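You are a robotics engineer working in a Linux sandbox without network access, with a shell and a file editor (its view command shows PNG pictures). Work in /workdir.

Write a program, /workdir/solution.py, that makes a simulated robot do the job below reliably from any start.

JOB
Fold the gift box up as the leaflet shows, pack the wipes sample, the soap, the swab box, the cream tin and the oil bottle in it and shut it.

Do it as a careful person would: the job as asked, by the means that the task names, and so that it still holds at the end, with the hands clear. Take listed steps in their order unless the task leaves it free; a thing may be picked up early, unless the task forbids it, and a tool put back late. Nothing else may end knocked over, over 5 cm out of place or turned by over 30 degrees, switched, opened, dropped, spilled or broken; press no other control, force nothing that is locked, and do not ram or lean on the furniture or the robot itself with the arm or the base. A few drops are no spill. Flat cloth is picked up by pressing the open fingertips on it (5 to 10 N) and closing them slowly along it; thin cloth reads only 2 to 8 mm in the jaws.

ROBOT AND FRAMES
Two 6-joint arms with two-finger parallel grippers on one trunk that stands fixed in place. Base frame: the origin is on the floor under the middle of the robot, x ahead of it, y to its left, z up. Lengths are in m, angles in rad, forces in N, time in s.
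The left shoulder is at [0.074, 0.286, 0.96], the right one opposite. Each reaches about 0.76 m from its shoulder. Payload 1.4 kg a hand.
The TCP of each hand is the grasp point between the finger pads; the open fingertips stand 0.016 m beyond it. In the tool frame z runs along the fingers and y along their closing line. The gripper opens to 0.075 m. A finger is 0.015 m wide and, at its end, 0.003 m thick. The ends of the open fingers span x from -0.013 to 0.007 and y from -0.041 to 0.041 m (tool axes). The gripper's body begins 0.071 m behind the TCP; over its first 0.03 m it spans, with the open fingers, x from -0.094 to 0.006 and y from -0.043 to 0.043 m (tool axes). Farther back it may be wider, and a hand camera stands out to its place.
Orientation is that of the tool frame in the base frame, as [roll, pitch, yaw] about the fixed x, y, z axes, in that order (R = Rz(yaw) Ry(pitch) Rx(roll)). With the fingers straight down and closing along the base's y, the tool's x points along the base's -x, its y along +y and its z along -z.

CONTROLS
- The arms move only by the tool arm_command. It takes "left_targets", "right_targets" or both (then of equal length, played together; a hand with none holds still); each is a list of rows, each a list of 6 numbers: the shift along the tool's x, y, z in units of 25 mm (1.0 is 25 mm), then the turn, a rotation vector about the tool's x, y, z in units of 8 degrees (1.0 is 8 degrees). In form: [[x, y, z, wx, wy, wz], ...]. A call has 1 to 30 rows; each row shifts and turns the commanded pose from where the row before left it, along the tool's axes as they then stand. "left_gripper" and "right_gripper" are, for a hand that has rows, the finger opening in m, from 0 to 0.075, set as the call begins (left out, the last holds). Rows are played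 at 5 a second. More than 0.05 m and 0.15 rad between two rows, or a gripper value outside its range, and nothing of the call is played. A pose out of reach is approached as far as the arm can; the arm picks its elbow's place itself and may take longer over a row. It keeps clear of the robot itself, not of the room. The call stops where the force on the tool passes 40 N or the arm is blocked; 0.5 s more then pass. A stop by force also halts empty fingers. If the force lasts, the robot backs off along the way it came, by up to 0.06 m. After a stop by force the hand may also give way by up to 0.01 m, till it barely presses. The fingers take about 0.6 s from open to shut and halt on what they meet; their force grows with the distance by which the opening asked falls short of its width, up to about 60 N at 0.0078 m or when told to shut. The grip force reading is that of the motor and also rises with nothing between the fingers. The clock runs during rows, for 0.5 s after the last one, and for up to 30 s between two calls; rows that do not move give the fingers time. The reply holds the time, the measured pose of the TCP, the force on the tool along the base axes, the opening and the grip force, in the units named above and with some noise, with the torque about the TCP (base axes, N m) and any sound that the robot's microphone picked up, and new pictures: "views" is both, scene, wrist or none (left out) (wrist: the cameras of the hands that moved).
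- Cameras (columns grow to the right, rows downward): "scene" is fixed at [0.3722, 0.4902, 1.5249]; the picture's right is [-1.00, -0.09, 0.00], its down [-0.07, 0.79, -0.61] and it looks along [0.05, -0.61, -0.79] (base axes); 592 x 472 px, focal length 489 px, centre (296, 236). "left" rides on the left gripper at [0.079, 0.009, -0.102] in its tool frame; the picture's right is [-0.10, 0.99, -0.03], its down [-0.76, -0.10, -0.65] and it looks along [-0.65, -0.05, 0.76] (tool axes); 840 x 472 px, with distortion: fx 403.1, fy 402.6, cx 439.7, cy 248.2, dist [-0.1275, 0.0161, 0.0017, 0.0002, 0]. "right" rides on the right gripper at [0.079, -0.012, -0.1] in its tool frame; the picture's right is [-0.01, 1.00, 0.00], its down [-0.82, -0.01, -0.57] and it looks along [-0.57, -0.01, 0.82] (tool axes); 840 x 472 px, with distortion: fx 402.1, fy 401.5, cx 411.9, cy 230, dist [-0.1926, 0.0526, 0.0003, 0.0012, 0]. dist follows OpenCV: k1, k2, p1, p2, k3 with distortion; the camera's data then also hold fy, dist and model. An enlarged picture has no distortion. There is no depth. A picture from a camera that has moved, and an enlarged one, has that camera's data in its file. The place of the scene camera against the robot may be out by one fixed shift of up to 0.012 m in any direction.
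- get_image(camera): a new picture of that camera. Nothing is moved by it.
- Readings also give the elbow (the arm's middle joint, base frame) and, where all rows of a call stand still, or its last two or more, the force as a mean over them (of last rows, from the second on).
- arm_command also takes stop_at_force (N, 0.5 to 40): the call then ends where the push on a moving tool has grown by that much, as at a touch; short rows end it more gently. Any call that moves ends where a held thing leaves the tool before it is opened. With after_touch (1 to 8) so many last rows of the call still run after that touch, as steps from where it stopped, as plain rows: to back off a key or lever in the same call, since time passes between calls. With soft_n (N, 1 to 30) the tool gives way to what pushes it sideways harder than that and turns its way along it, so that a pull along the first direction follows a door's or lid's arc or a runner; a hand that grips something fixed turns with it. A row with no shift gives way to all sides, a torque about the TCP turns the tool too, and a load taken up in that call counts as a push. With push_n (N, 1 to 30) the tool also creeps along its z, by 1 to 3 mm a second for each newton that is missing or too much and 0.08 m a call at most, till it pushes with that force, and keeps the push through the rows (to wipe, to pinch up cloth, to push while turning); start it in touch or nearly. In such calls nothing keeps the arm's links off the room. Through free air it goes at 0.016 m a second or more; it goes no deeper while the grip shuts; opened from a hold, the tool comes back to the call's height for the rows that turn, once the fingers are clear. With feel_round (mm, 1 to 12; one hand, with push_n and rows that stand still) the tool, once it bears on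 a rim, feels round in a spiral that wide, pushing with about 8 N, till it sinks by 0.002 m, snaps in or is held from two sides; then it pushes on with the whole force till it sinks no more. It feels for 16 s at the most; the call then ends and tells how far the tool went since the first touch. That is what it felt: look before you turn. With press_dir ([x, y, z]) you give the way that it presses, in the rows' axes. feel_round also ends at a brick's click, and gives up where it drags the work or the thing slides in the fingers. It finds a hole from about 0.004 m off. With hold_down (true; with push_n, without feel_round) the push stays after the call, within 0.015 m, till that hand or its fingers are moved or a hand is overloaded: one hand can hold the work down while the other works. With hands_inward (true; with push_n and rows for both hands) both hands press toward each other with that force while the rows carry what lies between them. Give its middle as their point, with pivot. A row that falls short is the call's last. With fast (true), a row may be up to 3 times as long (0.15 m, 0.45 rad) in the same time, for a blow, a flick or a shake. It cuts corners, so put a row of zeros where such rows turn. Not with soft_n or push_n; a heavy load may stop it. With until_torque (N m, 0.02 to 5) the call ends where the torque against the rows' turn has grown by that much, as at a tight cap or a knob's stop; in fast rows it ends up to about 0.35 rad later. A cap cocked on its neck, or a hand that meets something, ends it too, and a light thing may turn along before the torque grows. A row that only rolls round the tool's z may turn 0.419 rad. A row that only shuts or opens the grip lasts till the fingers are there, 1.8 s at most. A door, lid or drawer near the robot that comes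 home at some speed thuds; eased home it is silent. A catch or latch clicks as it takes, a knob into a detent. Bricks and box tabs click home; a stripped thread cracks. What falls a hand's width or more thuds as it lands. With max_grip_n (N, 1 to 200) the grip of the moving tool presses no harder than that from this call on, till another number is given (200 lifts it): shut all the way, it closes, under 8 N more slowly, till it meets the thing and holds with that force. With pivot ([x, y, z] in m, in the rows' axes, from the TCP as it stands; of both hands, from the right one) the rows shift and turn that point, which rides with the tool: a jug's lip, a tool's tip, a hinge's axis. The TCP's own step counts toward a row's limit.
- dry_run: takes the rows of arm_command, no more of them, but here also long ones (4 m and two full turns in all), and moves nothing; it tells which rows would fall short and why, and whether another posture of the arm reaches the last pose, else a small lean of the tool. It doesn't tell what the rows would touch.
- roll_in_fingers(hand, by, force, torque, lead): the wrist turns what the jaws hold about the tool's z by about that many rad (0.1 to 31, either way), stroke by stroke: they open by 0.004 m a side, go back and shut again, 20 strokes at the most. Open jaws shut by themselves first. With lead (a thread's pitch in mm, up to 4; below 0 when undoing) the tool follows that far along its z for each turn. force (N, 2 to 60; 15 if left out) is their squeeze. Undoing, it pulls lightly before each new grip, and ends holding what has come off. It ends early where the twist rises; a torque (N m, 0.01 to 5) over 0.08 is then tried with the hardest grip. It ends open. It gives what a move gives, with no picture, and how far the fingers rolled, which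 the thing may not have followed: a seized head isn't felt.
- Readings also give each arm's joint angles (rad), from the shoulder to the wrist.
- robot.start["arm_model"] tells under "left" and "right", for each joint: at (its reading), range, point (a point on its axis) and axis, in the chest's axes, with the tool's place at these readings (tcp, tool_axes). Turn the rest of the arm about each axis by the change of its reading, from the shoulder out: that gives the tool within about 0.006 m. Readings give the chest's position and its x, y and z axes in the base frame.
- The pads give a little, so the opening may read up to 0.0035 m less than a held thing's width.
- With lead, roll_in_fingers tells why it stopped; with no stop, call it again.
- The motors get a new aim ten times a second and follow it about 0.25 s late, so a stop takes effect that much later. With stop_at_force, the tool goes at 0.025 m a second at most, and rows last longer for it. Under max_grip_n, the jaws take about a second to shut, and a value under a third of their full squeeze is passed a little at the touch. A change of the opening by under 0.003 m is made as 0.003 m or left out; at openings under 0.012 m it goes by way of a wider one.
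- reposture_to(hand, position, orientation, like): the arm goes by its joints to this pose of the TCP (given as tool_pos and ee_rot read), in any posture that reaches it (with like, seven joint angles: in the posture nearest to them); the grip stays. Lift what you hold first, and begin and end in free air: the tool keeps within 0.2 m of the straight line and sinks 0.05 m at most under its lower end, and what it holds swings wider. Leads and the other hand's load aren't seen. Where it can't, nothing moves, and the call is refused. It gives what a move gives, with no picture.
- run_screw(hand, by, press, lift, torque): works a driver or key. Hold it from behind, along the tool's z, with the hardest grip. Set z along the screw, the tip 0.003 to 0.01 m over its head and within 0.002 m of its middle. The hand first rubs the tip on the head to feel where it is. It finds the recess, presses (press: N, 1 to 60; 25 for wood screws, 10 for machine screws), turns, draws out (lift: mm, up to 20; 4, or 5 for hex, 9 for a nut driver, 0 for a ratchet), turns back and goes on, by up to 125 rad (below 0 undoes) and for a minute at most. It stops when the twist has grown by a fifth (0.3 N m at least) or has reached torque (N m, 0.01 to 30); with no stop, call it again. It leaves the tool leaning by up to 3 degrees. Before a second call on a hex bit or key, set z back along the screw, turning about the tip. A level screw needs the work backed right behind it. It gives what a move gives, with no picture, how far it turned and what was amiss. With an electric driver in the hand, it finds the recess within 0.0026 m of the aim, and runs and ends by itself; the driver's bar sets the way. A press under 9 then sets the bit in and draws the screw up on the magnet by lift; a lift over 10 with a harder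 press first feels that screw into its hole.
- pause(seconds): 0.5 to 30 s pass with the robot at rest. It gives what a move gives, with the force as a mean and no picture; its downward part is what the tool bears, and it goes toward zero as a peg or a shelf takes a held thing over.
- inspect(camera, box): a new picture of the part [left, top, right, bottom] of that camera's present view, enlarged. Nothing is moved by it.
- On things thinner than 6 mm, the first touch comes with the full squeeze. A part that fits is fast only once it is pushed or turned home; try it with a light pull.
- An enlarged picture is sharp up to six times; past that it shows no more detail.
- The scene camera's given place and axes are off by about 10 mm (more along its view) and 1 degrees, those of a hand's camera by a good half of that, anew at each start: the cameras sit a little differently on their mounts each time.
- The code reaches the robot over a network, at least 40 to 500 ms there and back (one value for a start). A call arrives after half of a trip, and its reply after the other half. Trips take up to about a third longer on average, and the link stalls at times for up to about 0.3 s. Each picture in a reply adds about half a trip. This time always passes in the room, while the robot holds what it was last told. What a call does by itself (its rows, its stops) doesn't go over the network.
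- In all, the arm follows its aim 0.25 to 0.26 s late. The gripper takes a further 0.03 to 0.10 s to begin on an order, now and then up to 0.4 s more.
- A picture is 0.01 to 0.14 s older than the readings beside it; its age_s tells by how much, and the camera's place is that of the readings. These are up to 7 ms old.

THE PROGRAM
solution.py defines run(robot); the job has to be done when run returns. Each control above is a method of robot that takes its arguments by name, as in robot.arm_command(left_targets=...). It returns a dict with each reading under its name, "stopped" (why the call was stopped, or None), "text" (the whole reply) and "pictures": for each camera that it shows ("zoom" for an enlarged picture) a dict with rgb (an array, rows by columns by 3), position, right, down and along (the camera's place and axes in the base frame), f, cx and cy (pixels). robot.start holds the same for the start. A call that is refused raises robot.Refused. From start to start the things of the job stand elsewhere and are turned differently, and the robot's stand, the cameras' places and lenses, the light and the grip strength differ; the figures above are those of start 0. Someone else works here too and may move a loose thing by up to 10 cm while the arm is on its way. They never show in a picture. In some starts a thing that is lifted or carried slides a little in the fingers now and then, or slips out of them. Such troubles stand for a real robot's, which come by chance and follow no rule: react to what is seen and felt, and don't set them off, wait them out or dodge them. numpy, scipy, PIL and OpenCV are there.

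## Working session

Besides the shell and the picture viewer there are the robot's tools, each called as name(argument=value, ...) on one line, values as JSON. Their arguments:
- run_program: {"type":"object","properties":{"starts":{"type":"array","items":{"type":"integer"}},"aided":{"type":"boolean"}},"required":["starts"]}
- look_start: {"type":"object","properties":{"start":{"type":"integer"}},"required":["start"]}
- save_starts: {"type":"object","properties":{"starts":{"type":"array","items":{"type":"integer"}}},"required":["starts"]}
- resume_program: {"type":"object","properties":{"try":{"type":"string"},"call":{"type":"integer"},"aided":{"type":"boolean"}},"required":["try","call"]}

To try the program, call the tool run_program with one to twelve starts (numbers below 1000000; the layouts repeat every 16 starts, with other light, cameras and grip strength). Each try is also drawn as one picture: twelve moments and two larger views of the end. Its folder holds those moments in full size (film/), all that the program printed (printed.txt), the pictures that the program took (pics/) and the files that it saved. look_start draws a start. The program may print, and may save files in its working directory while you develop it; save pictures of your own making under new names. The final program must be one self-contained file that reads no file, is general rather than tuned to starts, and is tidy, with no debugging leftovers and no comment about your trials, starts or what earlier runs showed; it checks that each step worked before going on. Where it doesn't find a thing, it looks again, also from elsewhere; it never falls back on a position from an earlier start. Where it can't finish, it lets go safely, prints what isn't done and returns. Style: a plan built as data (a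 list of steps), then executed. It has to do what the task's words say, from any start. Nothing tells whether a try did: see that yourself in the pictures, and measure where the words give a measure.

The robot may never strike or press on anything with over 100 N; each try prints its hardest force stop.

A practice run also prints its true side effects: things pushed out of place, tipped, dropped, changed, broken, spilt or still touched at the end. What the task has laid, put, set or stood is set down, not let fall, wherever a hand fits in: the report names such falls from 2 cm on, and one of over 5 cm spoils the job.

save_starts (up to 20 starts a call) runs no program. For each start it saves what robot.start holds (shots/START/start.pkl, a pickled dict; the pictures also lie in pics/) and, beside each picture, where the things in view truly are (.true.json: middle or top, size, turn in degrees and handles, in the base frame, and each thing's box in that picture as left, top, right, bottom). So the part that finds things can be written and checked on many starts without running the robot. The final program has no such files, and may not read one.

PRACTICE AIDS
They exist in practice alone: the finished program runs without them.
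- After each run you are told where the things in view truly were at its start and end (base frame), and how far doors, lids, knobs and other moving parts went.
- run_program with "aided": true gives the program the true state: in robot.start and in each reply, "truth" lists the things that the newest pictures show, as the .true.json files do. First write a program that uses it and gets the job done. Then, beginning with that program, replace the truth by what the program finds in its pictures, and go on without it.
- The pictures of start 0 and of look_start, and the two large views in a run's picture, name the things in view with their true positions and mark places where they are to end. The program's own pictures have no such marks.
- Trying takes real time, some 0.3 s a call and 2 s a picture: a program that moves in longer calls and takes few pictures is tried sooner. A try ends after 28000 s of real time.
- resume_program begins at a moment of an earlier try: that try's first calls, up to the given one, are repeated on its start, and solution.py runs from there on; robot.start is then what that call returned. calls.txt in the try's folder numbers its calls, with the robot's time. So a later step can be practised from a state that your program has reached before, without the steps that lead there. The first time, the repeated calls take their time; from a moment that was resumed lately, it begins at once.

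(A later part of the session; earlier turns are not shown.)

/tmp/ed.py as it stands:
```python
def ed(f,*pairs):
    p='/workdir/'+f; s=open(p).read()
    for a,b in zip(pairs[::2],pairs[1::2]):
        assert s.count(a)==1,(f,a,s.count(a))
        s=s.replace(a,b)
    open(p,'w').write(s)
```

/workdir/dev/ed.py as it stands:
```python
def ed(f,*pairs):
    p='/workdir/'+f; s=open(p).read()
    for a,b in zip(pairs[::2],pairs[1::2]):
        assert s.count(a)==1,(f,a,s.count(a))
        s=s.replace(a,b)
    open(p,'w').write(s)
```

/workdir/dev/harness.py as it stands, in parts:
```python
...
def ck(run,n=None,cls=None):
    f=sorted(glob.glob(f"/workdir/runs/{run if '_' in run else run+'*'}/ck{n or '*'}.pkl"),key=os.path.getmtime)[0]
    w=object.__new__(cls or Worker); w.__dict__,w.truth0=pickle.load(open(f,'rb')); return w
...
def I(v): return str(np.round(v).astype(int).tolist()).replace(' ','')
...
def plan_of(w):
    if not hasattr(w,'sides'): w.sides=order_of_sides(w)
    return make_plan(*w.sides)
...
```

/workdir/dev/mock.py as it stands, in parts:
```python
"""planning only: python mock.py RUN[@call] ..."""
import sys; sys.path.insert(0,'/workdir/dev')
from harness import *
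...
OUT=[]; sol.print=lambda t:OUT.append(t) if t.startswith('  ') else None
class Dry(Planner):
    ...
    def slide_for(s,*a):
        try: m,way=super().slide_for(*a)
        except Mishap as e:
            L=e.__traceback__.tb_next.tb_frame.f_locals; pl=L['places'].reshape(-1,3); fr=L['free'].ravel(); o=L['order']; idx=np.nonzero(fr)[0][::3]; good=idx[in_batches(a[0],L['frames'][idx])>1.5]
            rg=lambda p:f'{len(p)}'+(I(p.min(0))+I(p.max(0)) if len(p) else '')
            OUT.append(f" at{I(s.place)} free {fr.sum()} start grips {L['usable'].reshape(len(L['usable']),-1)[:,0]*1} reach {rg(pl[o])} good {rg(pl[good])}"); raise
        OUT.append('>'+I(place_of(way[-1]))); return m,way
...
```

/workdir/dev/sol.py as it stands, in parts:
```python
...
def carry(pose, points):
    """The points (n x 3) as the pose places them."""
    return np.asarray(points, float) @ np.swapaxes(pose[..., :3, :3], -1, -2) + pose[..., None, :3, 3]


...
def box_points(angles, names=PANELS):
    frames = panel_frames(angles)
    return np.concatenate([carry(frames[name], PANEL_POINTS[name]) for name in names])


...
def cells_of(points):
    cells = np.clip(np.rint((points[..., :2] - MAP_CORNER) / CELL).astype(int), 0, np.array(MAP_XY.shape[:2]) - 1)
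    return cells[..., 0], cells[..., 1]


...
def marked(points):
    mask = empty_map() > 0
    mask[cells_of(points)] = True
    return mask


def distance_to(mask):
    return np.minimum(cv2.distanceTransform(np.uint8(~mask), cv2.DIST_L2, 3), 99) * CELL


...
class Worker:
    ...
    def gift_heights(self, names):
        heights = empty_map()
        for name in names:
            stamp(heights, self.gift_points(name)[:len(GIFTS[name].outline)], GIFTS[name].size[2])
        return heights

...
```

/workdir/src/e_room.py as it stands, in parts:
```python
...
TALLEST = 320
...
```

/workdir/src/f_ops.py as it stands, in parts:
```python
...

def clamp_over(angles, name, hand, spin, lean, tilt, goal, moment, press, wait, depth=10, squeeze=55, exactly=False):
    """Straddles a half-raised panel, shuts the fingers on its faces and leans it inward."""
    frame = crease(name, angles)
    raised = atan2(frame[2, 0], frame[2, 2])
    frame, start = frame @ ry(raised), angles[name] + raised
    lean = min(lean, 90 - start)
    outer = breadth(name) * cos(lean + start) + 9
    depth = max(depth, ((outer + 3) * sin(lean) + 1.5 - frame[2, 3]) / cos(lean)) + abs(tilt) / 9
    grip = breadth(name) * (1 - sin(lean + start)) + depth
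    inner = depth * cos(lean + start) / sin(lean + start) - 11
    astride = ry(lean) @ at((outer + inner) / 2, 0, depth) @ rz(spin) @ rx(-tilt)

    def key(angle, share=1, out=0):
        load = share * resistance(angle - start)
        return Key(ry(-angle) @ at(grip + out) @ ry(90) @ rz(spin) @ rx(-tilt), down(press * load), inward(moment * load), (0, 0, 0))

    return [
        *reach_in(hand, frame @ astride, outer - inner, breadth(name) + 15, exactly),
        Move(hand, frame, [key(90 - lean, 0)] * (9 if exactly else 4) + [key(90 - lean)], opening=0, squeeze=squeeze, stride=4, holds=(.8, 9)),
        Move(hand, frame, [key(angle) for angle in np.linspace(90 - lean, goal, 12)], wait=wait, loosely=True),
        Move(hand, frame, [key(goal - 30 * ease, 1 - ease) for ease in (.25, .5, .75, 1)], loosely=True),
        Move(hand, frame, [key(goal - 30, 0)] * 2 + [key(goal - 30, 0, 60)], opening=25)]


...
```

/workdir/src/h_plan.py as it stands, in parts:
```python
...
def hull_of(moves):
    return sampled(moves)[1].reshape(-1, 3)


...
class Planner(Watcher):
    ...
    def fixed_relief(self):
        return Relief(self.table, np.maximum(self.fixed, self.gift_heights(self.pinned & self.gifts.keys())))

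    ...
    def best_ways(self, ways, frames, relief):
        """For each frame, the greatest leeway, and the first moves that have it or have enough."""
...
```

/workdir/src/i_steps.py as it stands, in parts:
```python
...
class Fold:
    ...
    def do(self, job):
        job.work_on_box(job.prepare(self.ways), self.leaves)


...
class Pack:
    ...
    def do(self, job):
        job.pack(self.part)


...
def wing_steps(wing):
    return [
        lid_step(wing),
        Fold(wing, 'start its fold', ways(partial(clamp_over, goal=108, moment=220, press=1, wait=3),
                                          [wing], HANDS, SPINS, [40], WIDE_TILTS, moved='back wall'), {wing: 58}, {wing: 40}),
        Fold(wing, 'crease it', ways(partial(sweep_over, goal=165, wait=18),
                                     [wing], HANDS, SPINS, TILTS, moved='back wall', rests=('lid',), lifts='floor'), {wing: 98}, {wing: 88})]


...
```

run_program(starts=[89,52,34,37,39,40,44,48], aided=true)

```text
start 89: the program ran to its end; ended at 1736 s after 726 calls; force stops 0; side effects: none; picture: runs/083_start89/film.png
truly, at the start (base frame, m): gift box middle [0.232, 0.374, 0.738], turned 117.0 degrees; wipes sample middle [0.474, 0.247, 0.747], turned 104.0 degrees; soap middle [0.296, -0.032, 0.746], turned -51.0 degrees; swab box middle [0.433, 0.181, 0.745], turned 135.0 degrees; cream tin middle [0.188, 0.14, 0.745], turned -153.0 degrees; oil bottle middle [0.333, 0.145, 0.745], turned 121.0 degrees; gift box wall top middle [0.332, 0.425, 0.738], turned to 0.0 degrees (shut 90.0, open 0.0); gift box front wall middle [0.309, 0.413, 0.738], turned to -0.1 degrees (shut 90.0, open 0.0); gift box inner wall middle [0.355, 0.436, 0.738], turned to 0.0 degrees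 (shut 90.0, open 0.0); gift box left front ear middle [0.377, 0.286, 0.738], turned to -0.0 degrees (shut 90.0, open 0.0); gift box left side middle [0.297, 0.245, 0.738], turned to -0.0 degrees (shut 90.0, open 0.0); gift box leaflet middle [0.601, 0.424, 0.869], turned -58.0 degrees; gift box left back ear middle [0.22, 0.206, 0.738], turned to 0.0 degrees (shut 90.0, open 0.0); gift box right front ear middle [0.247, 0.543, 0.738], turned to -0.0 degrees (shut 90.0, open 0.0); gift box left lid wing middle [0.14, 0.177, 0.738], turned to 0.0 degrees (shut 90.0, open 0.0); gift box back wall middle [0.154, 0.335, 0.738], turned to -0.0 degrees (shut 90.0, open 0.0)
truly, at the end (base frame, m): gift box middle [0.274, 0.268, 0.738], turned -6.0 degrees; wipes sample middle [0.361, 0.601, 0.747], turned 99.0 degrees; gift box inside top [0.274, 0.269, 0.739], turned -6.0 degrees; soap middle [0.296, -0.032, 0.746], turned -51.0 degrees; swab box middle [0.542, 0.121, 0.745], turned -97.0 degrees; cream tin middle [0.617, 0.154, 0.745], turned 110.0 degrees; oil bottle middle [0.269, 0.599, 0.745], turned -46.0 degrees; gift box left lid wing middle [0.158, 0.451, 0.738], turned to 0.8 degrees (shut 90.0, open 0.0); gift box lid flap middle [0.298, 0.512, 0.738], turned to 0.0 degrees (shut 90.0, open 0.0); gift box lid middle [0.29, 0.435, 0.738], turned to 0.1 degrees (shut 90.0, open 0.0); gift box left back ear middle [0.179, 0.337, 0.765], turned to 93.5 degrees (shut 90.0, open 0.0); gift box back wall middle [0.282, 0.354, 0.738], turned to -0.0 degrees (shut 90.0, open 0.0); tub nozzle middle [0.051, 0.675, 0.749], turned -54.0 degrees; gift box left side middle [0.148, 0.28, 0.76], turned to 78.0 degrees (shut 90.0, open 0.0); tub nozzle middle [0.151, 0.761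, 0.749], turned -60.0 degrees; gift box right back ear middle [0.38, 0.316, 0.764], turned to 93.7 degrees (shut 90.0, open 0.0)
truly, parts that move: gift box wall top turns from 90 (shut) to 0 (open) degrees: 0 at the start, 0 to 0.8 on the way, 0.2 at the end; gift box front wall turns from 90 (shut) to 0 (open) degrees: -0.1 at the start, -3.4 to 1.2 on the way, 0.2 at the end; gift box inner wall turns from 90 (shut) to 0 (open) degrees: 0 at the start, 0 to 1.8 on the way, 0.9 at the end; gift box left front ear turns from 90 (shut) to 0 (open) degrees: -0 at the start, -0 to 154.1 on the way, 92 at the end; gift box left side turns from 90 (shut) to 0 (open) degrees: -0 at the start, -0 to 132.5 on the way, 78 at the end; gift box left back ear turns from 90 (shut) to 0 (open) degrees: 0 at the start, -0.9 to 156.4 on the way, 93.5 at the end; gift box right front ear turns from 90 (shut) to 0 (open) degrees: -0 at the start, -1.1 to 156 on the way, 93.6 at the end; gift box left lid wing turns from 90 (shut) to 0 (open) degrees: 0 at the start, 0 to 0.8 on the way, 0.8 at the end

start 52: the program ran to its end; ended at 2503 s after 1002 calls; force stops 0; side effects: none; picture: runs/083_start52/film.png
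truly, at the start (base frame, m): gift box middle [0.336, 0.264, 0.738], turned 76.0 degrees; wipes sample middle [0.553, 0.061, 0.748], turned 102.0 degrees; gift box inside top [0.334, 0.265, 0.74], turned 76.0 degrees; soap middle [0.461, 0.046, 0.747], turned -104.0 degrees; swab box middle [0.346, 0.05, 0.746], turned 135.0 degrees; cream tin middle [0.505, -0.052, 0.746], turned -154.0 degrees; oil bottle middle [0.393, -0.085, 0.746], turned 21.0 degrees; gift box back wall middle [0.252, 0.286, 0.738], turned to -0.0 degrees (shut 90.0, open 0.0); gift box front wall middle [0.42, 0.243, 0.738], turned to -0.1 degrees (shut 90.0, open 0.0); gift box lid middle [0.173, 0.306, 0.738], turned to 0.1 degrees (shut 90.0, open 0.0); gift box left side middle [0.301, 0.125, 0.738], turned to -0.0 degrees (shut 90.0, open 0.0); gift box left back ear middle [0.217, 0.146, 0.738], turned to 0.0 degrees (shut 90.0, open 0.0); gift box wall top middle [0.445, 0.237, 0.738], turned to 0.0 degrees (shut 90.0, open 0.0); gift box right side middle [0.371, 0.404, 0.738], turned to -0.0 degrees (shut 90.0, open 0.0); gift box left front ear middle [0.387, 0.103, 0.738], turned to -0.0 degrees (shut 90.0, open 0.0); gift box right back ear middle [0.288, 0.425, 0.738], turned to 0.0 degrees (shut 90.0, open 0.0)
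truly, at the end (base frame, m): gift box middle [0.291, 0.09, 0.738], turned -34.0 degrees; wipes sample middle [0.603, 0.568, 0.748], turned -154.0 degrees; gift box inside top [0.292, 0.091, 0.74], turned -34.0 degrees; soap middle [0.413, 0.532, 0.747], turned 4.0 degrees; swab box middle [0.515, 0.546, 0.746], turned -41.0 degrees; cream tin middle [0.262, -0.056, 0.746], turned 143.0 degrees; oil bottle middle [0.393, -0.085, 0.746], turned 21.0 degrees; tub nozzle middle [0.153, 0.579, 0.75], turned -30.0 degrees; tub nozzle middle [0.243, 0.618, 0.75], turned -109.0 degrees; gift box left lid wing middle [0.286, 0.287, 0.788], turned to 96.5 degrees (shut 90.0, open 0.0); gift box lid flap middle [0.416, 0.273, 0.808], turned to 61.2 degrees (shut 90.0, open 0.0); tub nozzle middle [0.385, 0.735, 0.75], turned -114.0 degrees; gift box left back ear middle [0.245, 0.194, 0.761], turned to 91.4 degrees (shut 90.0, open 0.0); gift box lid middle [0.383, 0.225, 0.771], turned to -0.2 degrees (shut 90.0, open 0.0); gift box left side middle [0.191, 0.159, 0.761], turned to 89.1 degrees (shut 90.0, open 0.0)
truly, parts that move: gift box back wall turns from 90 (shut) to 0 (open) degrees: -0 at the start, -3.7 to 45.4 on the way, 18.6 at the end; gift box front wall turns from 90 (shut) to 0 (open) degrees: -0.1 at the start, -4.1 to 90.6 on the way, 89.4 at the end; gift box lid turns from 90 (shut) to 0 (open) degrees: 0.1 at the start, -1.5 to 2.9 on the way, -0.2 at the end; gift box left side turns from 90 (shut) to 0 (open) degrees: -0 at the start, -0 to 132.6 on the way, 89.1 at the end; gift box left back ear turns from 90 (shut) to 0 (open) degrees: 0 at the start, -0.8 to 154.6 on the way, 91.4 at the end; gift box wall top turns from 90 (shut) to 0 (open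) degrees: 0 at the start, 0 to 98.2 on the way, 84.6 at the end; gift box right side turns from 90 (shut) to 0 (open) degrees: -0 at the start, -0.1 to 132.1 on the way, 89.5 at the end; gift box left front ear turns from 90 (shut) to 0 (open) degrees: -0 at the start, -0 to 152.9 on the way, 89.6 at the end

start 34: the program ran to its end; ended at 2357 s after 962 calls; force stops 0; side effects: none; picture: runs/083_start34/film.png
truly, at the start (base frame, m): gift box middle [0.367, 0.252, 0.748], turned -23.0 degrees; wipes sample middle [0.339, 0.049, 0.757], turned -179.0 degrees; gift box inside top [0.368, 0.254, 0.749], turned -23.0 degrees; soap middle [0.25, -0.024, 0.756], turned 168.0 degrees; swab box middle [0.387, -0.071, 0.755], turned 21.0 degrees; cream tin middle [0.508, -0.006, 0.755], turned 115.0 degrees; oil bottle middle [0.303, -0.094, 0.755], turned 102.0 degrees; gift box front wall middle [0.333, 0.173, 0.748], turned to -0.1 degrees (shut 90.0, open 0.0); gift box wall top middle [0.323, 0.149, 0.748], turned to 0.0 degrees (shut 90.0, open 0.0); gift box inner wall middle [0.313, 0.125, 0.748], turned to 0.0 degrees (shut 90.0, open 0.0); gift box left front ear middle [0.2, 0.227, 0.748], turned to -0.0 degrees (shut 90.0, open 0.0); gift box left side middle [0.235, 0.309, 0.748], turned to -0.0 degrees (shut 90.0, open 0.0); gift box right front ear middle [0.465, 0.114, 0.748], turned to -0.0 degrees (shut 90.0, open 0.0); gift box back wall middle [0.401, 0.332, 0.748], turned to -0.0 degrees (shut 90.0, open 0.0); gift box left back ear middle [0.269, 0.388, 0.748], turned to 0.0 degrees (shut 90.0, open 0.0); gift box right side middle [0.5, 0.196, 0.748], turned to -0.0 degrees (shut 90.0, open 0.0)
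truly, at the end (base frame, m): gift box middle [0.332, 0.096, 0.748], turned -7.0 degrees; gift box inside top [0.332, 0.098, 0.749], turned -7.0 degrees; tub nozzle middle [0.178, 0.666, 0.759], turned -46.0 degrees; tub nozzle middle [0.329, 0.662, 0.759], turned -125.0 degrees; wipes roll middle [0.227, 0.795, 0.788], turned -99.0 degrees; wipes roll middle [0.366, 0.809, 0.788], turned -34.0 degrees; tub nozzle middle [0.467, 0.683, 0.759], turned -143.0 degrees; wipes roll middle [0.442, 0.759, 0.788], turned -71.0 degrees; gift box back wall middle [0.34, 0.161, 0.77], turned to 87.4 degrees (shut 90.0, open 0.0)
truly, parts that move: gift box front wall turns from 90 (shut) to 0 (open) degrees: -0.1 at the start, -3.7 to 90.7 on the way, 89.4 at the end; gift box wall top turns from 90 (shut) to 0 (open) degrees: 0 at the start, 0 to 95.1 on the way, 84.3 at the end; gift box inner wall turns from 90 (shut) to 0 (open) degrees: 0 at the start, 0 to 111 on the way, 94.8 at the end; gift box left front ear turns from 90 (shut) to 0 (open) degrees: -0 at the start, -1.2 to 149.5 on the way, 89.6 at the end; gift box left side turns from 90 (shut) to 0 (open) degrees: -0 at the start, -0 to 132.7 on the way, 89.8 at the end; gift box right front ear turns from 90 (shut) to 0 (open) degrees: -0 at the start, -0 to 158 on the way, 89.6 at the end; gift box back wall turns from 90 (shut) to 0 (open) degrees: -0 at the start, -3.4 to 90.7 on the way, 87.4 at the end; gift box left back ear turns from 90 (shut) to 0 (open) degrees: 0 at the start, 0 to 157 on the way, 89.6 at the end

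start 37: the program ran to its end; ended at 2300 s after 966 calls; force stops 0; side effects: none; picture: runs/083_start37/film.png
truly, at the start (base frame, m): gift box middle [0.394, 0.336, 0.746], turned -9.0 degrees; wipes sample middle [0.413, -0.049, 0.756], turned -55.0 degrees; gift box inside top [0.394, 0.337, 0.748], turned -9.0 degrees; soap middle [0.509, -0.054, 0.755], turned -83.0 degrees; swab box middle [0.396, 0.087, 0.754], turned 14.0 degrees; cream tin middle [0.468, -0.131, 0.754], turned 13.0 degrees; oil bottle middle [0.253, -0.049, 0.754], turned 116.0 degrees; gift box front wall middle [0.38, 0.25, 0.746], turned to -0.1 degrees (shut 90.0, open 0.0); gift box wall top middle [0.376, 0.225, 0.746], turned to 0.0 degrees (shut 90.0, open 0.0); gift box left front ear middle [0.237, 0.27, 0.747], turned to -0.0 degrees (shut 90.0, open 0.0); gift box inner wall middle [0.372, 0.2, 0.746], turned to 0.0 degrees (shut 90.0, open 0.0); gift box left side middle [0.251, 0.358, 0.746], turned to -0.0 degrees (shut 90.0, open 0.0); gift box back wall middle [0.407, 0.421, 0.746], turned to -0.0 degrees (shut 90.0, open 0.0); gift box left back ear middle [0.265, 0.443, 0.746], turned to 0.0 degrees (shut 90.0, open 0.0); gift box right front ear middle [0.522, 0.225, 0.747], turned to -0.0 degrees (shut 90.0, open 0.0); gift box right side middle [0.536, 0.313, 0.746], turned to -0.0 degrees (shut 90.0, open 0.0)
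truly, at the end (base frame, m): gift box middle [0.347, 0.121, 0.746], turned -169.0 degrees; tub nozzle middle [0.28, 0.604, 0.758], turned -126.0 degrees; wipes roll middle [0.331, 0.765, 0.786], turned -58.0 degrees; tub nozzle middle [0.425, 0.661, 0.758], turned -33.0 degrees; wipes roll middle [0.414, 0.763, 0.786], turned -128.0 degrees; gift box wall top middle [0.335, 0.181, 0.792], turned to 84.6 degrees (shut 90.0, open 0.0); gift box front wall middle [0.334, 0.184, 0.769], turned to 89.4 degrees (shut 90.0, open 0.0); gift box inner wall middle [0.336, 0.177, 0.77], turned to 94.5 degrees (shut 90.0, open 0.0); wipes roll middle [0.48, 0.766, 0.786], turned -128.0 degrees; tub nozzle middle [0.534, 0.647, 0.758], turned -128.0 degrees
truly, parts that move: gift box front wall turns from 90 (shut) to 0 (open) degrees: -0.1 at the start, -3.7 to 90.1 on the way, 89.4 at the end; gift box wall top turns from 90 (shut) to 0 (open) degrees: 0 at the start, 0 to 97.2 on the way, 84.6 at the end; gift box left front ear turns from 90 (shut) to 0 (open) degrees: -0 at the start, -0 to 150.1 on the way, 89.6 at the end; gift box inner wall turns from 90 (shut) to 0 (open) degrees: 0 at the start, 0 to 108.5 on the way, 94.5 at the end; gift box left side turns from 90 (shut) to 0 (open) degrees: -0 at the start, -0.1 to 131.9 on the way, 89.8 at the end; gift box back wall turns from 90 (shut) to 0 (open) degrees: -0 at the start, -3.4 to 90.7 on the way, 87.4 at the end; gift box left back ear turns from 90 (shut) to 0 (open) degrees: 0 at the start, -1.3 to 153.7 on the way, 89.5 at the end; gift box right front ear turns from 90 (shut) to 0 (open) degrees: -0 at the start, -1.1 to 156.1 on the way, 89.6 at the end

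start 39: the program ran to its end; ended at 2553 s after 1014 calls; force stops 1, the hardest at 40 N; side effects: none; picture: runs/083_start39/film.png
truly, at the start (base frame, m): gift box middle [0.452, 0.218, 0.734], turned -97.0 degrees; wipes sample middle [0.459, -0.239, 0.744], turned -92.0 degrees; gift box inside top [0.454, 0.218, 0.736], turned -97.0 degrees; soap middle [0.592, -0.1, 0.743], turned -77.0 degrees; swab box middle [0.286, -0.206, 0.742], turned 82.0 degrees; cream tin middle [0.323, -0.095, 0.742], turned 174.0 degrees; oil bottle middle [0.348, -0.021, 0.742], turned 66.0 degrees; gift box right front ear middle [0.347, 0.085, 0.734], turned to -0.0 degrees (shut 90.0, open 0.0); gift box wall top middle [0.34, 0.231, 0.734], turned to 0.0 degrees (shut 90.0, open 0.0); gift box inner wall middle [0.315, 0.234, 0.734], turned to 0.0 degrees (shut 90.0, open 0.0); gift box right side middle [0.435, 0.075, 0.734], turned to -0.0 degrees (shut 90.0, open 0.0); gift box front wall middle [0.366, 0.228, 0.734], turned to -0.1 degrees (shut 90.0, open 0.0); gift box right back ear middle [0.521, 0.065, 0.734], turned to 0.0 degrees (shut 90.0, open 0.0); gift box back wall middle [0.538, 0.208, 0.734], turned to -0.0 degrees (shut 90.0, open 0.0); gift box left front ear middle [0.38, 0.371, 0.734], turned to -0.0 degrees (shut 90.0, open 0.0); gift box left side middle [0.469, 0.361, 0.734], turned to -0.0 degrees (shut 90.0, open 0.0)
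truly, at the end (base frame, m): gift box middle [0.448, 0.034, 0.734], turned 35.0 degrees; tub nozzle middle [0.53, 0.526, 0.746], turned -96.0 degrees
truly, parts that move: gift box right front ear turns from 90 (shut) to 0 (open) degrees: -0 at the start, -0.8 to 152.8 on the way, 89.6 at the end; gift box wall top turns from 90 (shut) to 0 (open) degrees: 0 at the start, 0 to 91.2 on the way, 80.4 at the end; gift box inner wall turns from 90 (shut) to 0 (open) degrees: 0 at the start, 0 to 111.3 on the way, 98.6 at the end; gift box right side turns from 90 (shut) to 0 (open) degrees: -0 at the start, -0.4 to 132.2 on the way, 89 at the end; gift box front wall turns from 90 (shut) to 0 (open) degrees: -0.1 at the start, -0.1 to 92.1 on the way, 89.4 at the end; gift box right back ear turns from 90 (shut) to 0 (open) degrees: 0 at the start, 0 to 156.8 on the way, 89.3 at the end; gift box back wall turns from 90 (shut) to 0 (open) degrees: -0 at the start, -4.1 to 90.7 on the way, 86.8 at the end; gift box left front ear turns from 90 (shut) to 0 (open) degrees: -0 at the start, -0.7 to 153.2 on the way, 89.6 at the end

start 40: the program ran to its end; ended at 2300 s after 975 calls; force stops 0; side effects: none; picture: runs/083_start40/film.png
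truly, at the start (base frame, m): gift box middle [0.485, 0.191, 0.746], turned 108.0 degrees; wipes sample middle [0.638, -0.014, 0.755], turned 174.0 degrees; gift box inside top [0.484, 0.19, 0.747], turned 108.0 degrees; soap middle [0.504, -0.229, 0.754], turned 45.0 degrees; swab box middle [0.553, -0.115, 0.753], turned 104.0 degrees; cream tin middle [0.461, -0.123, 0.753], turned -162.0 degrees; oil bottle middle [0.354, -0.14, 0.753], turned 111.0 degrees; gift box lid flap middle [0.252, 0.116, 0.746], turned to -0.0 degrees (shut 90.0, open 0.0); gift box lid middle [0.325, 0.139, 0.746], turned to 0.1 degrees (shut 90.0, open 0.0); gift box left lid wing middle [0.363, 0.011, 0.746], turned to 0.0 degrees (shut 90.0, open 0.0); gift box back wall middle [0.403, 0.164, 0.746], turned to -0.0 degrees (shut 90.0, open 0.0); gift box right lid wing middle [0.282, 0.266, 0.746], turned to 0.0 degrees (shut 90.0, open 0.0); gift box left back ear middle [0.447, 0.027, 0.746], turned to 0.0 degrees (shut 90.0, open 0.0); gift box right back ear middle [0.359, 0.301, 0.746], turned to 0.0 degrees (shut 90.0, open 0.0); gift box left side middle [0.529, 0.053, 0.746], turned to -0.0 degrees (shut 90.0, open 0.0); gift box right side middle [0.441, 0.328, 0.746], turned to -0.0 degrees (shut 90.0, open 0.0)
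truly, at the end (base frame, m): gift box middle [0.387, 0.017, 0.746], turned -2.0 degrees; gift box inside top [0.387, 0.019, 0.747], turned -2.0 degrees; tub nozzle middle [0.41, 0.501, 0.757], turned -54.0 degrees; tub nozzle middle [0.541, 0.492, 0.757], turned -32.0 degrees
truly, parts that move: gift box lid flap turns from 90 (shut) to 0 (open) degrees: -0 at the start, -0 to 124.4 on the way, 83.8 at the end; gift box lid turns from 90 (shut) to 0 (open) degrees: 0.1 at the start, -3.4 to 95.8 on the way, 95.7 at the end; gift box left lid wing turns from 90 (shut) to 0 (open) degrees: 0 at the start, 0 to 161.7 on the way, 96.1 at the end; gift box back wall turns from 90 (shut) to 0 (open) degrees: -0 at the start, -0.6 to 90.7 on the way, 87.4 at the end; gift box right lid wing turns from 90 (shut) to 0 (open) degrees: 0 at the start, 0 to 163.3 on the way, 97.1 at the end; gift box left back ear turns from 90 (shut) to 0 (open) degrees: 0 at the start, -0.4 to 158.1 on the way, 89.4 at the end; gift box right back ear turns from 90 (shut) to 0 (open) degrees: 0 at the start, -0.3 to 154.1 on the way, 89.4 at the end; gift box left side turns from 90 (shut) to 0 (open) degrees: -0 at the start, -0.1 to 132.1 on the way, 89.8 at the end

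start 44: the program ran to its end; ended at 2021 s after 838 calls; force stops 0; side effects: none; picture: runs/083_start44/film.png
truly, at the start (base frame, m): gift box middle [0.418, 0.302, 0.751], turned -73.0 degrees; wipes sample middle [0.454, -0.078, 0.76], turned 75.0 degrees; gift box inside top [0.42, 0.302, 0.752], turned -73.0 degrees; soap middle [0.464, 0.017, 0.759], turned 16.0 degrees; swab box middle [0.276, -0.136, 0.758], turned -108.0 degrees; cream tin middle [0.353, -0.214, 0.758], turned -71.0 degrees; oil bottle middle [0.36, 0.036, 0.758], turned 110.0 degrees; gift box wall top middle [0.31, 0.268, 0.751], turned to 0.0 degrees (shut 90.0, open 0.0); gift box front wall middle [0.335, 0.276, 0.751], turned to -0.1 degrees (shut 90.0, open 0.0); gift box inner wall middle [0.286, 0.26, 0.751], turned to 0.0 degrees (shut 90.0, open 0.0); gift box right front ear middle [0.376, 0.138, 0.751], turned to -0.0 degrees (shut 90.0, open 0.0); gift box right side middle [0.461, 0.164, 0.751], turned to -0.0 degrees (shut 90.0, open 0.0); gift box left front ear middle [0.29, 0.412, 0.751], turned to -0.0 degrees (shut 90.0, open 0.0); gift box back wall middle [0.501, 0.328, 0.751], turned to -0.0 degrees (shut 90.0, open 0.0); gift box left side middle [0.375, 0.439, 0.751], turned to -0.0 degrees (shut 90.0, open 0.0); gift box right back ear middle [0.543, 0.19, 0.751], turned to 0.0 degrees (shut 90.0, open 0.0)
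truly, at the end (base frame, m): gift box inside top [0.35, 0.069, 0.752], turned -13.0 degrees; tub nozzle middle [0.233, 0.561, 0.762], turned -141.0 degrees; wipes roll middle [0.299, 0.63, 0.791], turned -97.0 degrees; tub nozzle middle [0.361, 0.538, 0.762], turned -65.0 degrees; wipes roll middle [0.377, 0.708, 0.791], turned -92.0 degrees; wipes roll middle [0.449, 0.718, 0.791], turned -130.0 degrees; tub nozzle middle [0.49, 0.632, 0.762], turned -62.0 degrees
truly, parts that move: gift box wall top turns from 90 (shut) to 0 (open) degrees: 0 at the start, 0 to 97.8 on the way, 84.9 at the end; gift box front wall turns from 90 (shut) to 0 (open) degrees: -0.1 at the start, -0.1 to 90.6 on the way, 89.4 at the end; gift box inner wall turns from 90 (shut) to 0 (open) degrees: 0 at the start, 0 to 111.2 on the way, 94.2 at the end; gift box right front ear turns from 90 (shut) to 0 (open) degrees: -0 at the start, -0.7 to 156.3 on the way, 89.6 at the end; gift box right side turns from 90 (shut) to 0 (open) degrees: -0 at the start, -0 to 132 on the way, 89.9 at the end; gift box left front ear turns from 90 (shut) to 0 (open) degrees: -0 at the start, -0.5 to 149.8 on the way, 89.6 at the end; gift box back wall turns from 90 (shut) to 0 (open) degrees: -0 at the start, -3.8 to 90.7 on the way, 87.4 at the end; gift box left side turns from 90 (shut) to 0 (open) degrees: -0 at the start, -0.1 to 132.1 on the way, 89.8 at the end

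start 48: the program ran to its end; ended at 2298 s after 982 calls; force stops 0; side effects: none; picture: runs/083_start48/film.png
truly, at the start (base frame, m): gift box middle [0.414, 0.071, 0.743], turned -87.0 degrees; wipes sample middle [0.337, -0.27, 0.753], turned 70.0 degrees; gift box inside top [0.416, 0.071, 0.745], turned -87.0 degrees; soap middle [0.511, -0.357, 0.752], turned 128.0 degrees; swab box middle [0.572, -0.136, 0.751], turned 70.0 degrees; cream tin middle [0.36, -0.189, 0.751], turned 3.0 degrees; oil bottle middle [0.437, -0.3, 0.751], turned 75.0 degrees; gift box inner wall middle [0.276, 0.064, 0.743], turned to 0.0 degrees (shut 90.0, open 0.0); gift box wall top middle [0.301, 0.065, 0.743], turned to 0.0 degrees (shut 90.0, open 0.0); gift box front wall middle [0.327, 0.067, 0.743], turned to -0.1 degrees (shut 90.0, open 0.0); gift box right front ear middle [0.332, -0.077, 0.744], turned to -0.0 degrees (shut 90.0, open 0.0); gift box right side middle [0.421, -0.073, 0.743], turned to -0.0 degrees (shut 90.0, open 0.0); gift box left front ear middle [0.318, 0.21, 0.744], turned to -0.0 degrees (shut 90.0, open 0.0); gift box left side middle [0.407, 0.215, 0.743], turned to -0.0 degrees (shut 90.0, open 0.0); gift box back wall middle [0.501, 0.075, 0.743], turned to -0.0 degrees (shut 90.0, open 0.0); gift box right back ear middle [0.507, -0.069, 0.743], turned to 0.0 degrees (shut 90.0, open 0.0)
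truly, at the end (base frame, m): gift box middle [0.434, -0.033, 0.743], turned 45.0 degrees; tub nozzle middle [0.424, 0.392, 0.755], turned -145.0 degrees; tub nozzle middle [0.512, 0.46, 0.755], turned -113.0 degrees
truly, parts that move: gift box inner wall turns from 90 (shut) to 0 (open) degrees: 0 at the start, -0.7 to 111.2 on the way, 91.5 at the end; gift box wall top turns from 90 (shut) to 0 (open) degrees: 0 at the start, 0 to 106.9 on the way, 87.6 at the end; gift box front wall turns from 90 (shut) to 0 (open) degrees: -0.1 at the start, -0.1 to 108.1 on the way, 89.4 at the end; gift box right front ear turns from 90 (shut) to 0 (open) degrees: -0 at the start, -0.8 to 153.6 on the way, 89.6 at the end; gift box right side turns from 90 (shut) to 0 (open) degrees: -0 at the start, -0.1 to 132.8 on the way, 89.8 at the end; gift box left front ear turns from 90 (shut) to 0 (open) degrees: -0 at the start, -1.3 to 153.2 on the way, 89.6 at the end; gift box left side turns from 90 (shut) to 0 (open) degrees: -0 at the start, -0.1 to 132.1 on the way, 89.8 at the end; gift box back wall turns from 90 (shut) to 0 (open) degrees: -0 at the start, -3.5 to 90.7 on the way, 87.5 at the end
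```

```bash
cd /workdir && grep "^T\|FAILED\|^S end" runs/083*/out.txt | sed 's/runs.083_start//; s/.out.txt//' | cut -c1-130; grep "^S\|^M" runs/083_start52/out.txt | tail -22 | head -18
```

```text
34:T   trouble: the flat box has not been seen well enough
34:S end [] clock 2356.6 real 2294 cpu 248 MB 305
37:T   trouble: the oil bottle is not where it was
37:S 861-881 oil bottle pack [340,195,-141]  FAILED
37:T   trouble: the box has been moved
37:S 899-925 lid shut [339,118,-169]  FAILED
37:S end [] clock 2299.7 real 2314 cpu 241 MB 300
39:T   trouble: a move ended early (stopped in row 5 (right hand): the held thing left the tool; the commanded pose is now the mea
39:S 804-821 oil bottle pack [468,66,45]  FAILED
39:T   trouble: the oil bottle is not to be found
39:S 821-877 oil bottle pack [468,67,45]  FAILED
39:T   trouble: a move ended early (stopped in row 4 (right hand): the held thing left the tool; the commanded pose is now the mea
39:S 877-927 oil bottle pack [471,65,44] rs=89 FAILED
39:S end [] clock 2552.9 real 2526 cpu 265 MB 315
40:S 639-685 rw start [444,61,57] flap=50 rw=14 FAILED
40:S end [] clock 2299.5 real 2384 cpu 272 MB 304
44:S end [] clock 2020.4 real 2065 cpu 199 MB 302
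48:S 408-432 fw bend [460,45,-37] fw=63 wt=8 ls=64 rs=64 FAILED
48:T   trouble: the card does not give way
48:S 450-472 fw tuck [473,63,-37] fw=66 ls=72 rs=72 FAILED
48:T   trouble: the card does not give way
48:S 472-507 fw tuck [481,45,-38] ls=78 rs=76 FAILED
48:T   trouble: the card does not give way
48:S 507-545 fw tuck [478,47,-38] wt=35 iw=6 lfe=93 lbe=92 rs=80 rfe=84 FAILED
48:S end [] clock 2297.6 real 2399 cpu 260 MB 300
52:T   trouble: the flat box has not been seen well enough
52:T   trouble: the box has been moved
52:S 148-186 rs bend [332,263,76]  FAILED
52:T   trouble: the box has been moved
52:S 186-219 rs bend [354,244,76]  FAILED
52:T   trouble: the box has been moved
52:S 234-247 rs lever [353,244,76]  FAILED
52:T   trouble: the fingers do not hold what they should
52:S 758-786 rw start [295,74,-42]  FAILED
52:T   trouble: the fingers do not hold what they should
52:S 786-799 rw start [296,92,-32] lid=0 FAILED
52:T   trouble: the fingers do not hold what they should
52:S 799-827 rw start [278,80,-39]  FAILED
52:T   trouble: the fingers do not hold what they should
52:S 827-848 rw start [267,88,-33]  FAILED
52:T   trouble: the fingers do not hold what they should
52:S 848-863 rw start [255,89,-29] lw=102 FAILED
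52:T   trouble: the fingers do not hold what they should
52:S 863-878 rw start [244,85,-25]  FAILED
52:T   trouble: the fingers do not hold what they should
52:S 878-893 rw start [229,85,-24]  FAILED
52:T   trouble: the fingers do not hold what they should
52:S 893-914 rw start [216,89,-17] fw=89 iw=93 bw=7 lid=6 ls=94 lw=98 FAILED
52:T   trouble: the fingers do not hold what they should
52:S 944-998 rw start [289,89,-35] lw=97 FAILED
52:T lost the step does not work
52:S end ['right wing'] clock 2502.5 real 2327 cpu 246 MB 298
89:T   trouble: the cream tin is not where it was
89:S 95-140 ls bend [227,372,117]  FAILED
89:T   trouble: a move ended early (stopped in row 27 (left hand): the held thing left the tool; the commanded pose is now the mea
89:T   trouble: there is no room for it
89:S 547-565 fw start [271,264,-6]  FAILED
89:T   trouble: there is no room for it
89:S 565-577 fw start [270,265,-6]  FAILED
89:T   trouble: there is no room for it
89:S 577-589 fw start [268,263,-5]  FAILED
89:T   trouble: there is no room for it
89:S 589-620 fw start [270,264,-6]  FAILED
89:T   trouble: there is no room for it
89:S 620-632 fw start [270,265,-6]  FAILED
89:T   trouble: there is no room for it
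89:S 632-644 fw start [270,263,-6]  FAILED
89:T   trouble: there is no room for it
89:S 644-656 fw start [270,265,-6]  FAILED
89:T   trouble: there is no room for it
89:S 656-668 fw start [271,265,-6]  FAILED
89:T   trouble: there is no room for it
89:S 668-680 fw start [270,265,-5]  FAILED
89:T   trouble: there is no room for it
89:S 680-698 fw start [269,264,-5]  FAILED
89:T   trouble: there is no room for it
89:S 698-710 fw start [270,265,-6]  FAILED
89:T   trouble: there is no room for it
89:S 710-722 fw start [270,263,-6]  FAILED
89:T lost the step does not work
89:S end ['front wall'] clock 1736.4 real 1818 cpu 369 MB 300
S 659-676 flap start [366,168,5] bw=21
S 676-693 flap fold [371,164,6] flap=64
M slide left [371,164,6] -> [331,124,-34] 4s
S 693-722 lw start [326,114,-35] lw=57
M slide right [326,114,-35] -> [346,94,-25] 6s
S 722-758 lw crease [347,88,-25] lw=97
M slide right [347,88,-25] -> [307,68,-45] 4s
S 758-786 rw start [295,74,-42]  FAILED
S 786-799 rw start [296,92,-32] lid=0 FAILED
M slide right [296,92,-32] -> [296,72,-42] 3s
S 799-827 rw start [278,80,-39]  FAILED
S 827-848 rw start [267,88,-33]  FAILED
S 848-863 rw start [255,89,-29] lw=102 FAILED
S 863-878 rw start [244,85,-25]  FAILED
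S 878-893 rw start [229,85,-24]  FAILED
S 893-914 rw start [216,89,-17] fw=89 iw=93 bw=7 lid=6 ls=94 lw=98 FAILED
M slide left [216,89,-17] -> [336,89,3] 9s
S 914-944 rw start [332,104,-8] iw=90 bw=18 lid=3 ls=90 lw=101 rw=3
```

```bash
cd /workdir && dev/step '083_start52' 'rw start' 7 4 | cut -c1-150; dev/step '083_start52' 'lw start' 9 1 | cut -c1-150; dev/step '083_start40' 'rw start' 10 2 | cut -c1-150
```

```text
083_start52
 way right [141,177,33] z [6,-7,5] y [-3,-7,-6] q [28,69,-29,2,46,7]
 hover [ 0.1 0.5 -1. ]
 777 1 r d[1,0,3] 0deg F[0,1,-1] o33.4 g0
 778 2 r d[4,-2,-10] 1deg F[0,-1,1] o0.0 g35 [301,76,738,-42,0]
T trouble: the fingers do not hold what they should
 look 786 2 0.89 err [-2,-2,0] iw=-4
S 758-786 rw start [295,74,-42] FAILED
083_start52
 way right [142,177,33] z [6,-7,5] y [-3,-7,-6] q [30,70,-31,4,47,6]
 hover [-4. 1.7 -2.6]
 790 1 r d[1,-1,3] 0deg F[0,1,-2] o32.6 g0
 791 2 r d[4,0,-8] 1deg F[0,-1,0] o0.0 g40 bw=17 lbe=92 rw=-1 [301,93,738,-32,0]
T trouble: the fingers do not hold what they should
 look 799 2 0.90 err [-2,-1,0] iw=-4
S 786-799 rw start [296,92,-32] lid=0 FAILED
083_start52
 way right [141,178,30] z [6,-7,5] y [-3,-7,-6] q [31,72,-35,9,46,6]
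 hover [ 0.5 -0.2 -0.1]
 818 1 r d[2,0,4] 1deg F[1,2,0] o33.2 g0
 819 2 r d[3,-1,-8] 1deg F[0,0,-1] o0.0 g38 rw=1 [284,82,738,-38,0]
T trouble: the fingers do not hold what they should
 look 827 2 0.90 err [-2,-1,0] iw=-5
S 799-827 rw start [278,80,-39] FAILED
083_start52
 hover [ 2.5 0.7 -0.2]
 833 1 r d[0,0,3] 0deg F[1,3,-1] o33.0 g0
 834 2 r d[4,-1,-9] 1deg F[-1,0,0] o0.0 g39 [273,92,738,-33,0]
T trouble: the fingers do not hold what they should
 look 842 2 0.90 UNSURE err [-3,-3,0] iw=-6
 look 848 4 0.86 UNSURE err [-2,-3,0] iw=-5
S 827-848 rw start [267,88,-33] FAILED
083_start52
 way left [-141,176,36] z [-6,3,8] y [-3,-9,1] q [36,29,39,26,-36,-1]
 hover [ 0. -1.9 0.2]
 712 1 l d[-1,2,0] 1deg F[0,1,-1] o33.2 g0
 713 2 l d[0,1,-1] 0deg F[0,1,0] o2.0 g52 lw=48 [316,118,750,-38,7]
 714 3 l d[0,0,0] 0deg F[1,1,0] o2.0 g51 lw=102 [347,115,754,-29,9]
 715 4 l d[1,2,-2] 0deg F[-1,0,-1] o2.0 g51 lid=-0 lw=76 [330,116,752,-34,8]
 716 5 l d[-1,1,-3] 0deg F[0,-1,0] o25.2 g0 lw=57 [329,116,738,-35,0]
 look 722 2 0.91 err [0,-1,0]
S 693-722 lw start [326,114,-35] lw=57
083_start40
 way left [142,177,33] z [6,3,8] y [-3,9,-1] q [15,46,5,57,-36,35]
 hover [-2.9 0.5 0.1]
 666 1 l d[3,0,3] 1deg F[0,0,-1] o32.6 g0
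 667 2 l d[0,2,-3] 0deg F[-2,0,0] o2.7 g58 bw=17 rw=17 [445,72,760,58,7]
 671 3 l d[1,4,-2] 1deg F[0,0,0] o0.0 g45 rw=15 [433,62,746,57,0]
 672 4 l d[0,-1,1] 1deg F[0,-1,0] o0.0 g45
 673 5 l d[-1,2,-3] 1deg F[0,-1,0] o25.0 g0
 look 679 2 0.79 UNSURE err [1,-1,0] iw=-4
 look 685 4 0.84 err [2,0,0] iw=-4
S 639-685 rw start [444,61,57] flap=50 rw=14 FAILED
083_start40
 way left [137,175,37] z [6,3,8] y [-3,9,-1] q [11,41,12,53,-36,31]
 hover [-2.7 -0.3 0.4]
 691 1 l d[1,1,1] 0deg F[1,0,0] o31.7 g0
 692 2 l d[1,0,-3] 0deg F[0,0,-1] o2.0 g58 rw=50 [444,64,752,60,4]
 693 3 l d[1,1,-2] 1deg F[0,1,0] o2.0 g58 rw=106 [428,58,752,56,4]
 694 4 l d[-1,1,1] 0deg F[0,2,1] o2.0 g58 rw=77 [434,59,752,58,4]
 695 5 l d[-2,1,-3] 0deg F[1,-1,1] o25.0 g0 rw=59 [434,59,746,58,0]
 look 701 2 0.82 UNSURE err [0,1,0] iw=-4
 look 707 4 0.86 err [0,1,0] iw=-4
S 685-707 rw start [443,59,58] rw=59
```

```bash
cd /workdir && cat > /tmp/e.py <<'E'
import sys; sys.path.insert(0,'/workdir/dev')
from ed import ed
ed('src/f_ops.py',"wait, depth=10,","wait, depth=8,")
ed('src/i_steps.py',"moment=220, press=1, wait=3)","moment=220, press=1, wait=3, depth=5, exactly=True)")
E
python /tmp/e.py; dev/build; cat dev/showmap.py; cat > /tmp/t.py <<'E'
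import sys; sys.path.insert(0,'/workdir/dev')
from mock import *
w=ck('083_start89',565,Dry); w.pinned=set(); w.missed={}
step=plan_of(w)[12]; print(step.what,w.cramped)
try: step.do(w)
except Mishap as e: print(e)
print(''.join(OUT)); print({k:I(v) for k,v in w.gifts.items()})
E
python /tmp/t.py; grep "^S\|^M" runs/083_start89/out.txt | head -48 | cut -c1-90 | tail -42
```

```text
import sys; sys.path.insert(0,'/workdir/dev')
from harness import *
def draw(w,T=None):
    im=np.zeros(w.fixed.shape+(3,),np.uint8); im[w.support>0]=(90,110,90)
    h=w.fixed; m=h>0; im[m]=cv2.applyColorMap(np.uint8(np.clip(h/TALLEST,0,1)*255),cv2.COLORMAP_JET)[m]
    im[w.blank_cells()>0]=(200,170,230); im[w.gift_heights(w.gifts)>0]=(0,200,0)
    im=cv2.resize(im,None,fx=2,fy=2,interpolation=cv2.INTER_NEAREST)
    for n,t in (T or {}).items():
        if 'gift' not in n and 'centre' in t:
            c=(np.array(t['centre'][:2])*1000-MAP_CORNER)/CELL*2; cv2.circle(im,(int(c[1]),int(c[0])),3,(255,255,255),-1)
    return np.ascontiguousarray(im[::-1,::-1][20:360,:540])
if __name__=='__main__':
    ims=[]
    for r in sys.argv[1:]:
        w=ck(r,cls=Planner)
        if not hasattr(w,'gifts'):
            w.expected={}
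            for v in w.views+list(w.lenses.values()): v.opening=75; v.cast=np.zeros(3,np.float32); v.other_arm=arm_balls(OTHER[v.hand],PARKED[OTHER[v.hand]])
        t=time.time(); w.map_table(); print(r,len(w.gifts),time.time()-t)
        im=draw(w,w.truth0); cv2.putText(im,r,(5,15),0,.5,(255,255,255)); ims.append(im)
    while len(ims)%3: ims.append(ims[0]*0)
    cv2.imwrite('/tmp/map.png',np.vstack([np.hstack(ims[i:i+3]) for i in range(0,len(ims),3)]))
start its fold True
there is no room for it
>[351,224,-136] crePIN93[371,-7,-31] swaPIN22[538,116,83] at[273,272,-5] free 1801 start grips [0 0 0 0 0 0 0 0 0 0 0 0 1 1 1 1 1 1 0 0 0 0 0 0 1 0 1 0 1 1 1 0 0 1 1 0 0 0 0 0 0 0 0 0 0 0 0 0] reach 1798[213,72,-185][393,432,165] good 0
{'wipes sample': '[359,597,-82]', 'soap': '[294,-35,-51]', 'swab box': '[538,116,83]', 'oil bottle': '[264,599,-46]', 'cream tin': '[371,-7,-31]'}
M aside swab box [428,179,-45] [520,246,-38]
M aside cream tin [185,137,0] [371,-7,-31]
S 140-199 ls bend [253,346,115] lfe=13
M slide left [253,346,115] -> [273,326,115] 3s
S 199-232 ls lever [265,334,114] ls=27
S 232-255 ls stand [265,336,114] ls=65
M slide left [265,336,114] -> [305,236,74] 6s
M aside swab box [520,246,-38] [248,591,127]
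S 255-308 rs bend [305,235,74] rbe=15
S 308-332 rs lever [310,239,75] rs=25
S 332-355 rs stand [308,236,75] rs=65
S 355-381 right side's crease press [304,231,74] rs=79 rbe=12
S 381-401 left side's crease press [301,239,74] ls=80 lfe=8
M slide left [301,239,74] -> [341,259,104] 7s
S 401-433 lbe turn [345,254,101] lbe=94
M slide left [345,254,101] -> [345,234,61] 8s
S 433-467 lfe turn [339,240,65] ls=82 lfe=94
S 467-484 rbe turn [346,240,67] ls=79 rbe=93
M slide left [346,240,67] -> [306,300,17] 8s
M aside swab box [248,591,127] [538,116,83]
M aside wipes sample [359,597,-82] [359,597,-82]
M slide left [345,241,67] -> [265,261,-3] 8s
M aside oil bottle [256,41,-117] [264,599,-46]
S 484-547 rfe turn [268,264,-6] rfe=95
M slide left [268,264,-6] -> [428,144,24] 9s
M aside cream tin [371,-7,-31] [371,-7,-31]
M aside swab box [538,116,83] [538,116,83]
S 547-565 fw start [271,264,-6]  FAILED
M slide left [271,264,-6] -> [351,224,-136] 9s
M aside cream tin [371,-7,-31] [371,-7,-31]
M aside swab box [538,116,83] [538,116,83]
S 565-577 fw start [270,265,-6]  FAILED
M slide left [270,265,-6] -> [350,225,-136] 9s
M aside cream tin [371,-7,-31] [371,-7,-31]
M aside swab box [538,116,83] [538,116,83]
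S 577-589 fw start [268,263,-5]  FAILED
M slide left [268,263,-5] -> [408,123,15] 8s
M aside cream tin [371,-7,-31] [618,146,-98]
M aside soap [294,-35,-51] [294,-35,-51]
M aside swab box [538,116,83] [538,116,83]
S 589-620 fw start [270,264,-6]  FAILED
M slide left [270,264,-6] -> [350,84,-26] 8s
```

```bash
cd /workdir && cat > /tmp/t.py <<'E'
import sys; sys.path.insert(0,'/workdir/dev')
from mock import *
w=ck('083_start89',547,Dry); w.pinned=set(); w.missed={}
step=plan_of(w)[12]
ways, relief = step.ways(w.angles), w.fixed_relief()
moves,way=w.slide_for(lambda frames: w.best_ways(ways, frames, relief)[0],relief)
swept = np.r_[carry(w.box, hull_of(moves)), carry(way, box_points(w.angles)).reshape(-1, 3)]
im=np.zeros(w.fixed.shape+(3,),np.uint8); im[w.support>0]=(60,70,60); im[w.support>45]=(90,110,90)
h=w.fixed; m=h>0; im[m]=cv2.applyColorMap(np.uint8(np.clip(h/TALLEST,0,1)*255),cv2.COLORMAP_JET)[m]
im[(w.support > 45) & (distance_to(marked(swept)) > 60) & (distance_to(w.fixed > 0) > 50)]=(200,200,200)
im[marked(swept)>0]=(120,90,160); im[marked(carry(way[-1],box_points(w.angles)))>0]=(200,170,255); im[w.gift_heights(w.gifts)>0]=(0,200,0)
for x in range(0,800,100):
  for y in range(-300,900,100): im[cells_of(np.array([[x,y]]))]=(0,0,255) if x==200 or y==0 else (255,255,255)
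im=cv2.resize(im,None,fx=3,fy=3,interpolation=cv2.INTER_NEAREST)[::-1,::-1]
f=cv2.imread(sorted(glob.glob('runs/083_start89/film/*.png'))[7]); print(im.shape,f.shape)
im=im[:,:800]; f=cv2.resize(f,None,fx=im.shape[0]/f.shape[0],fy=im.shape[0]/f.shape[0])
cv2.imwrite('/tmp/a.png',np.hstack([im,f]))
E
python /tmp/t.py
```

```text
(600, 870, 3) (400, 640, 3)
```

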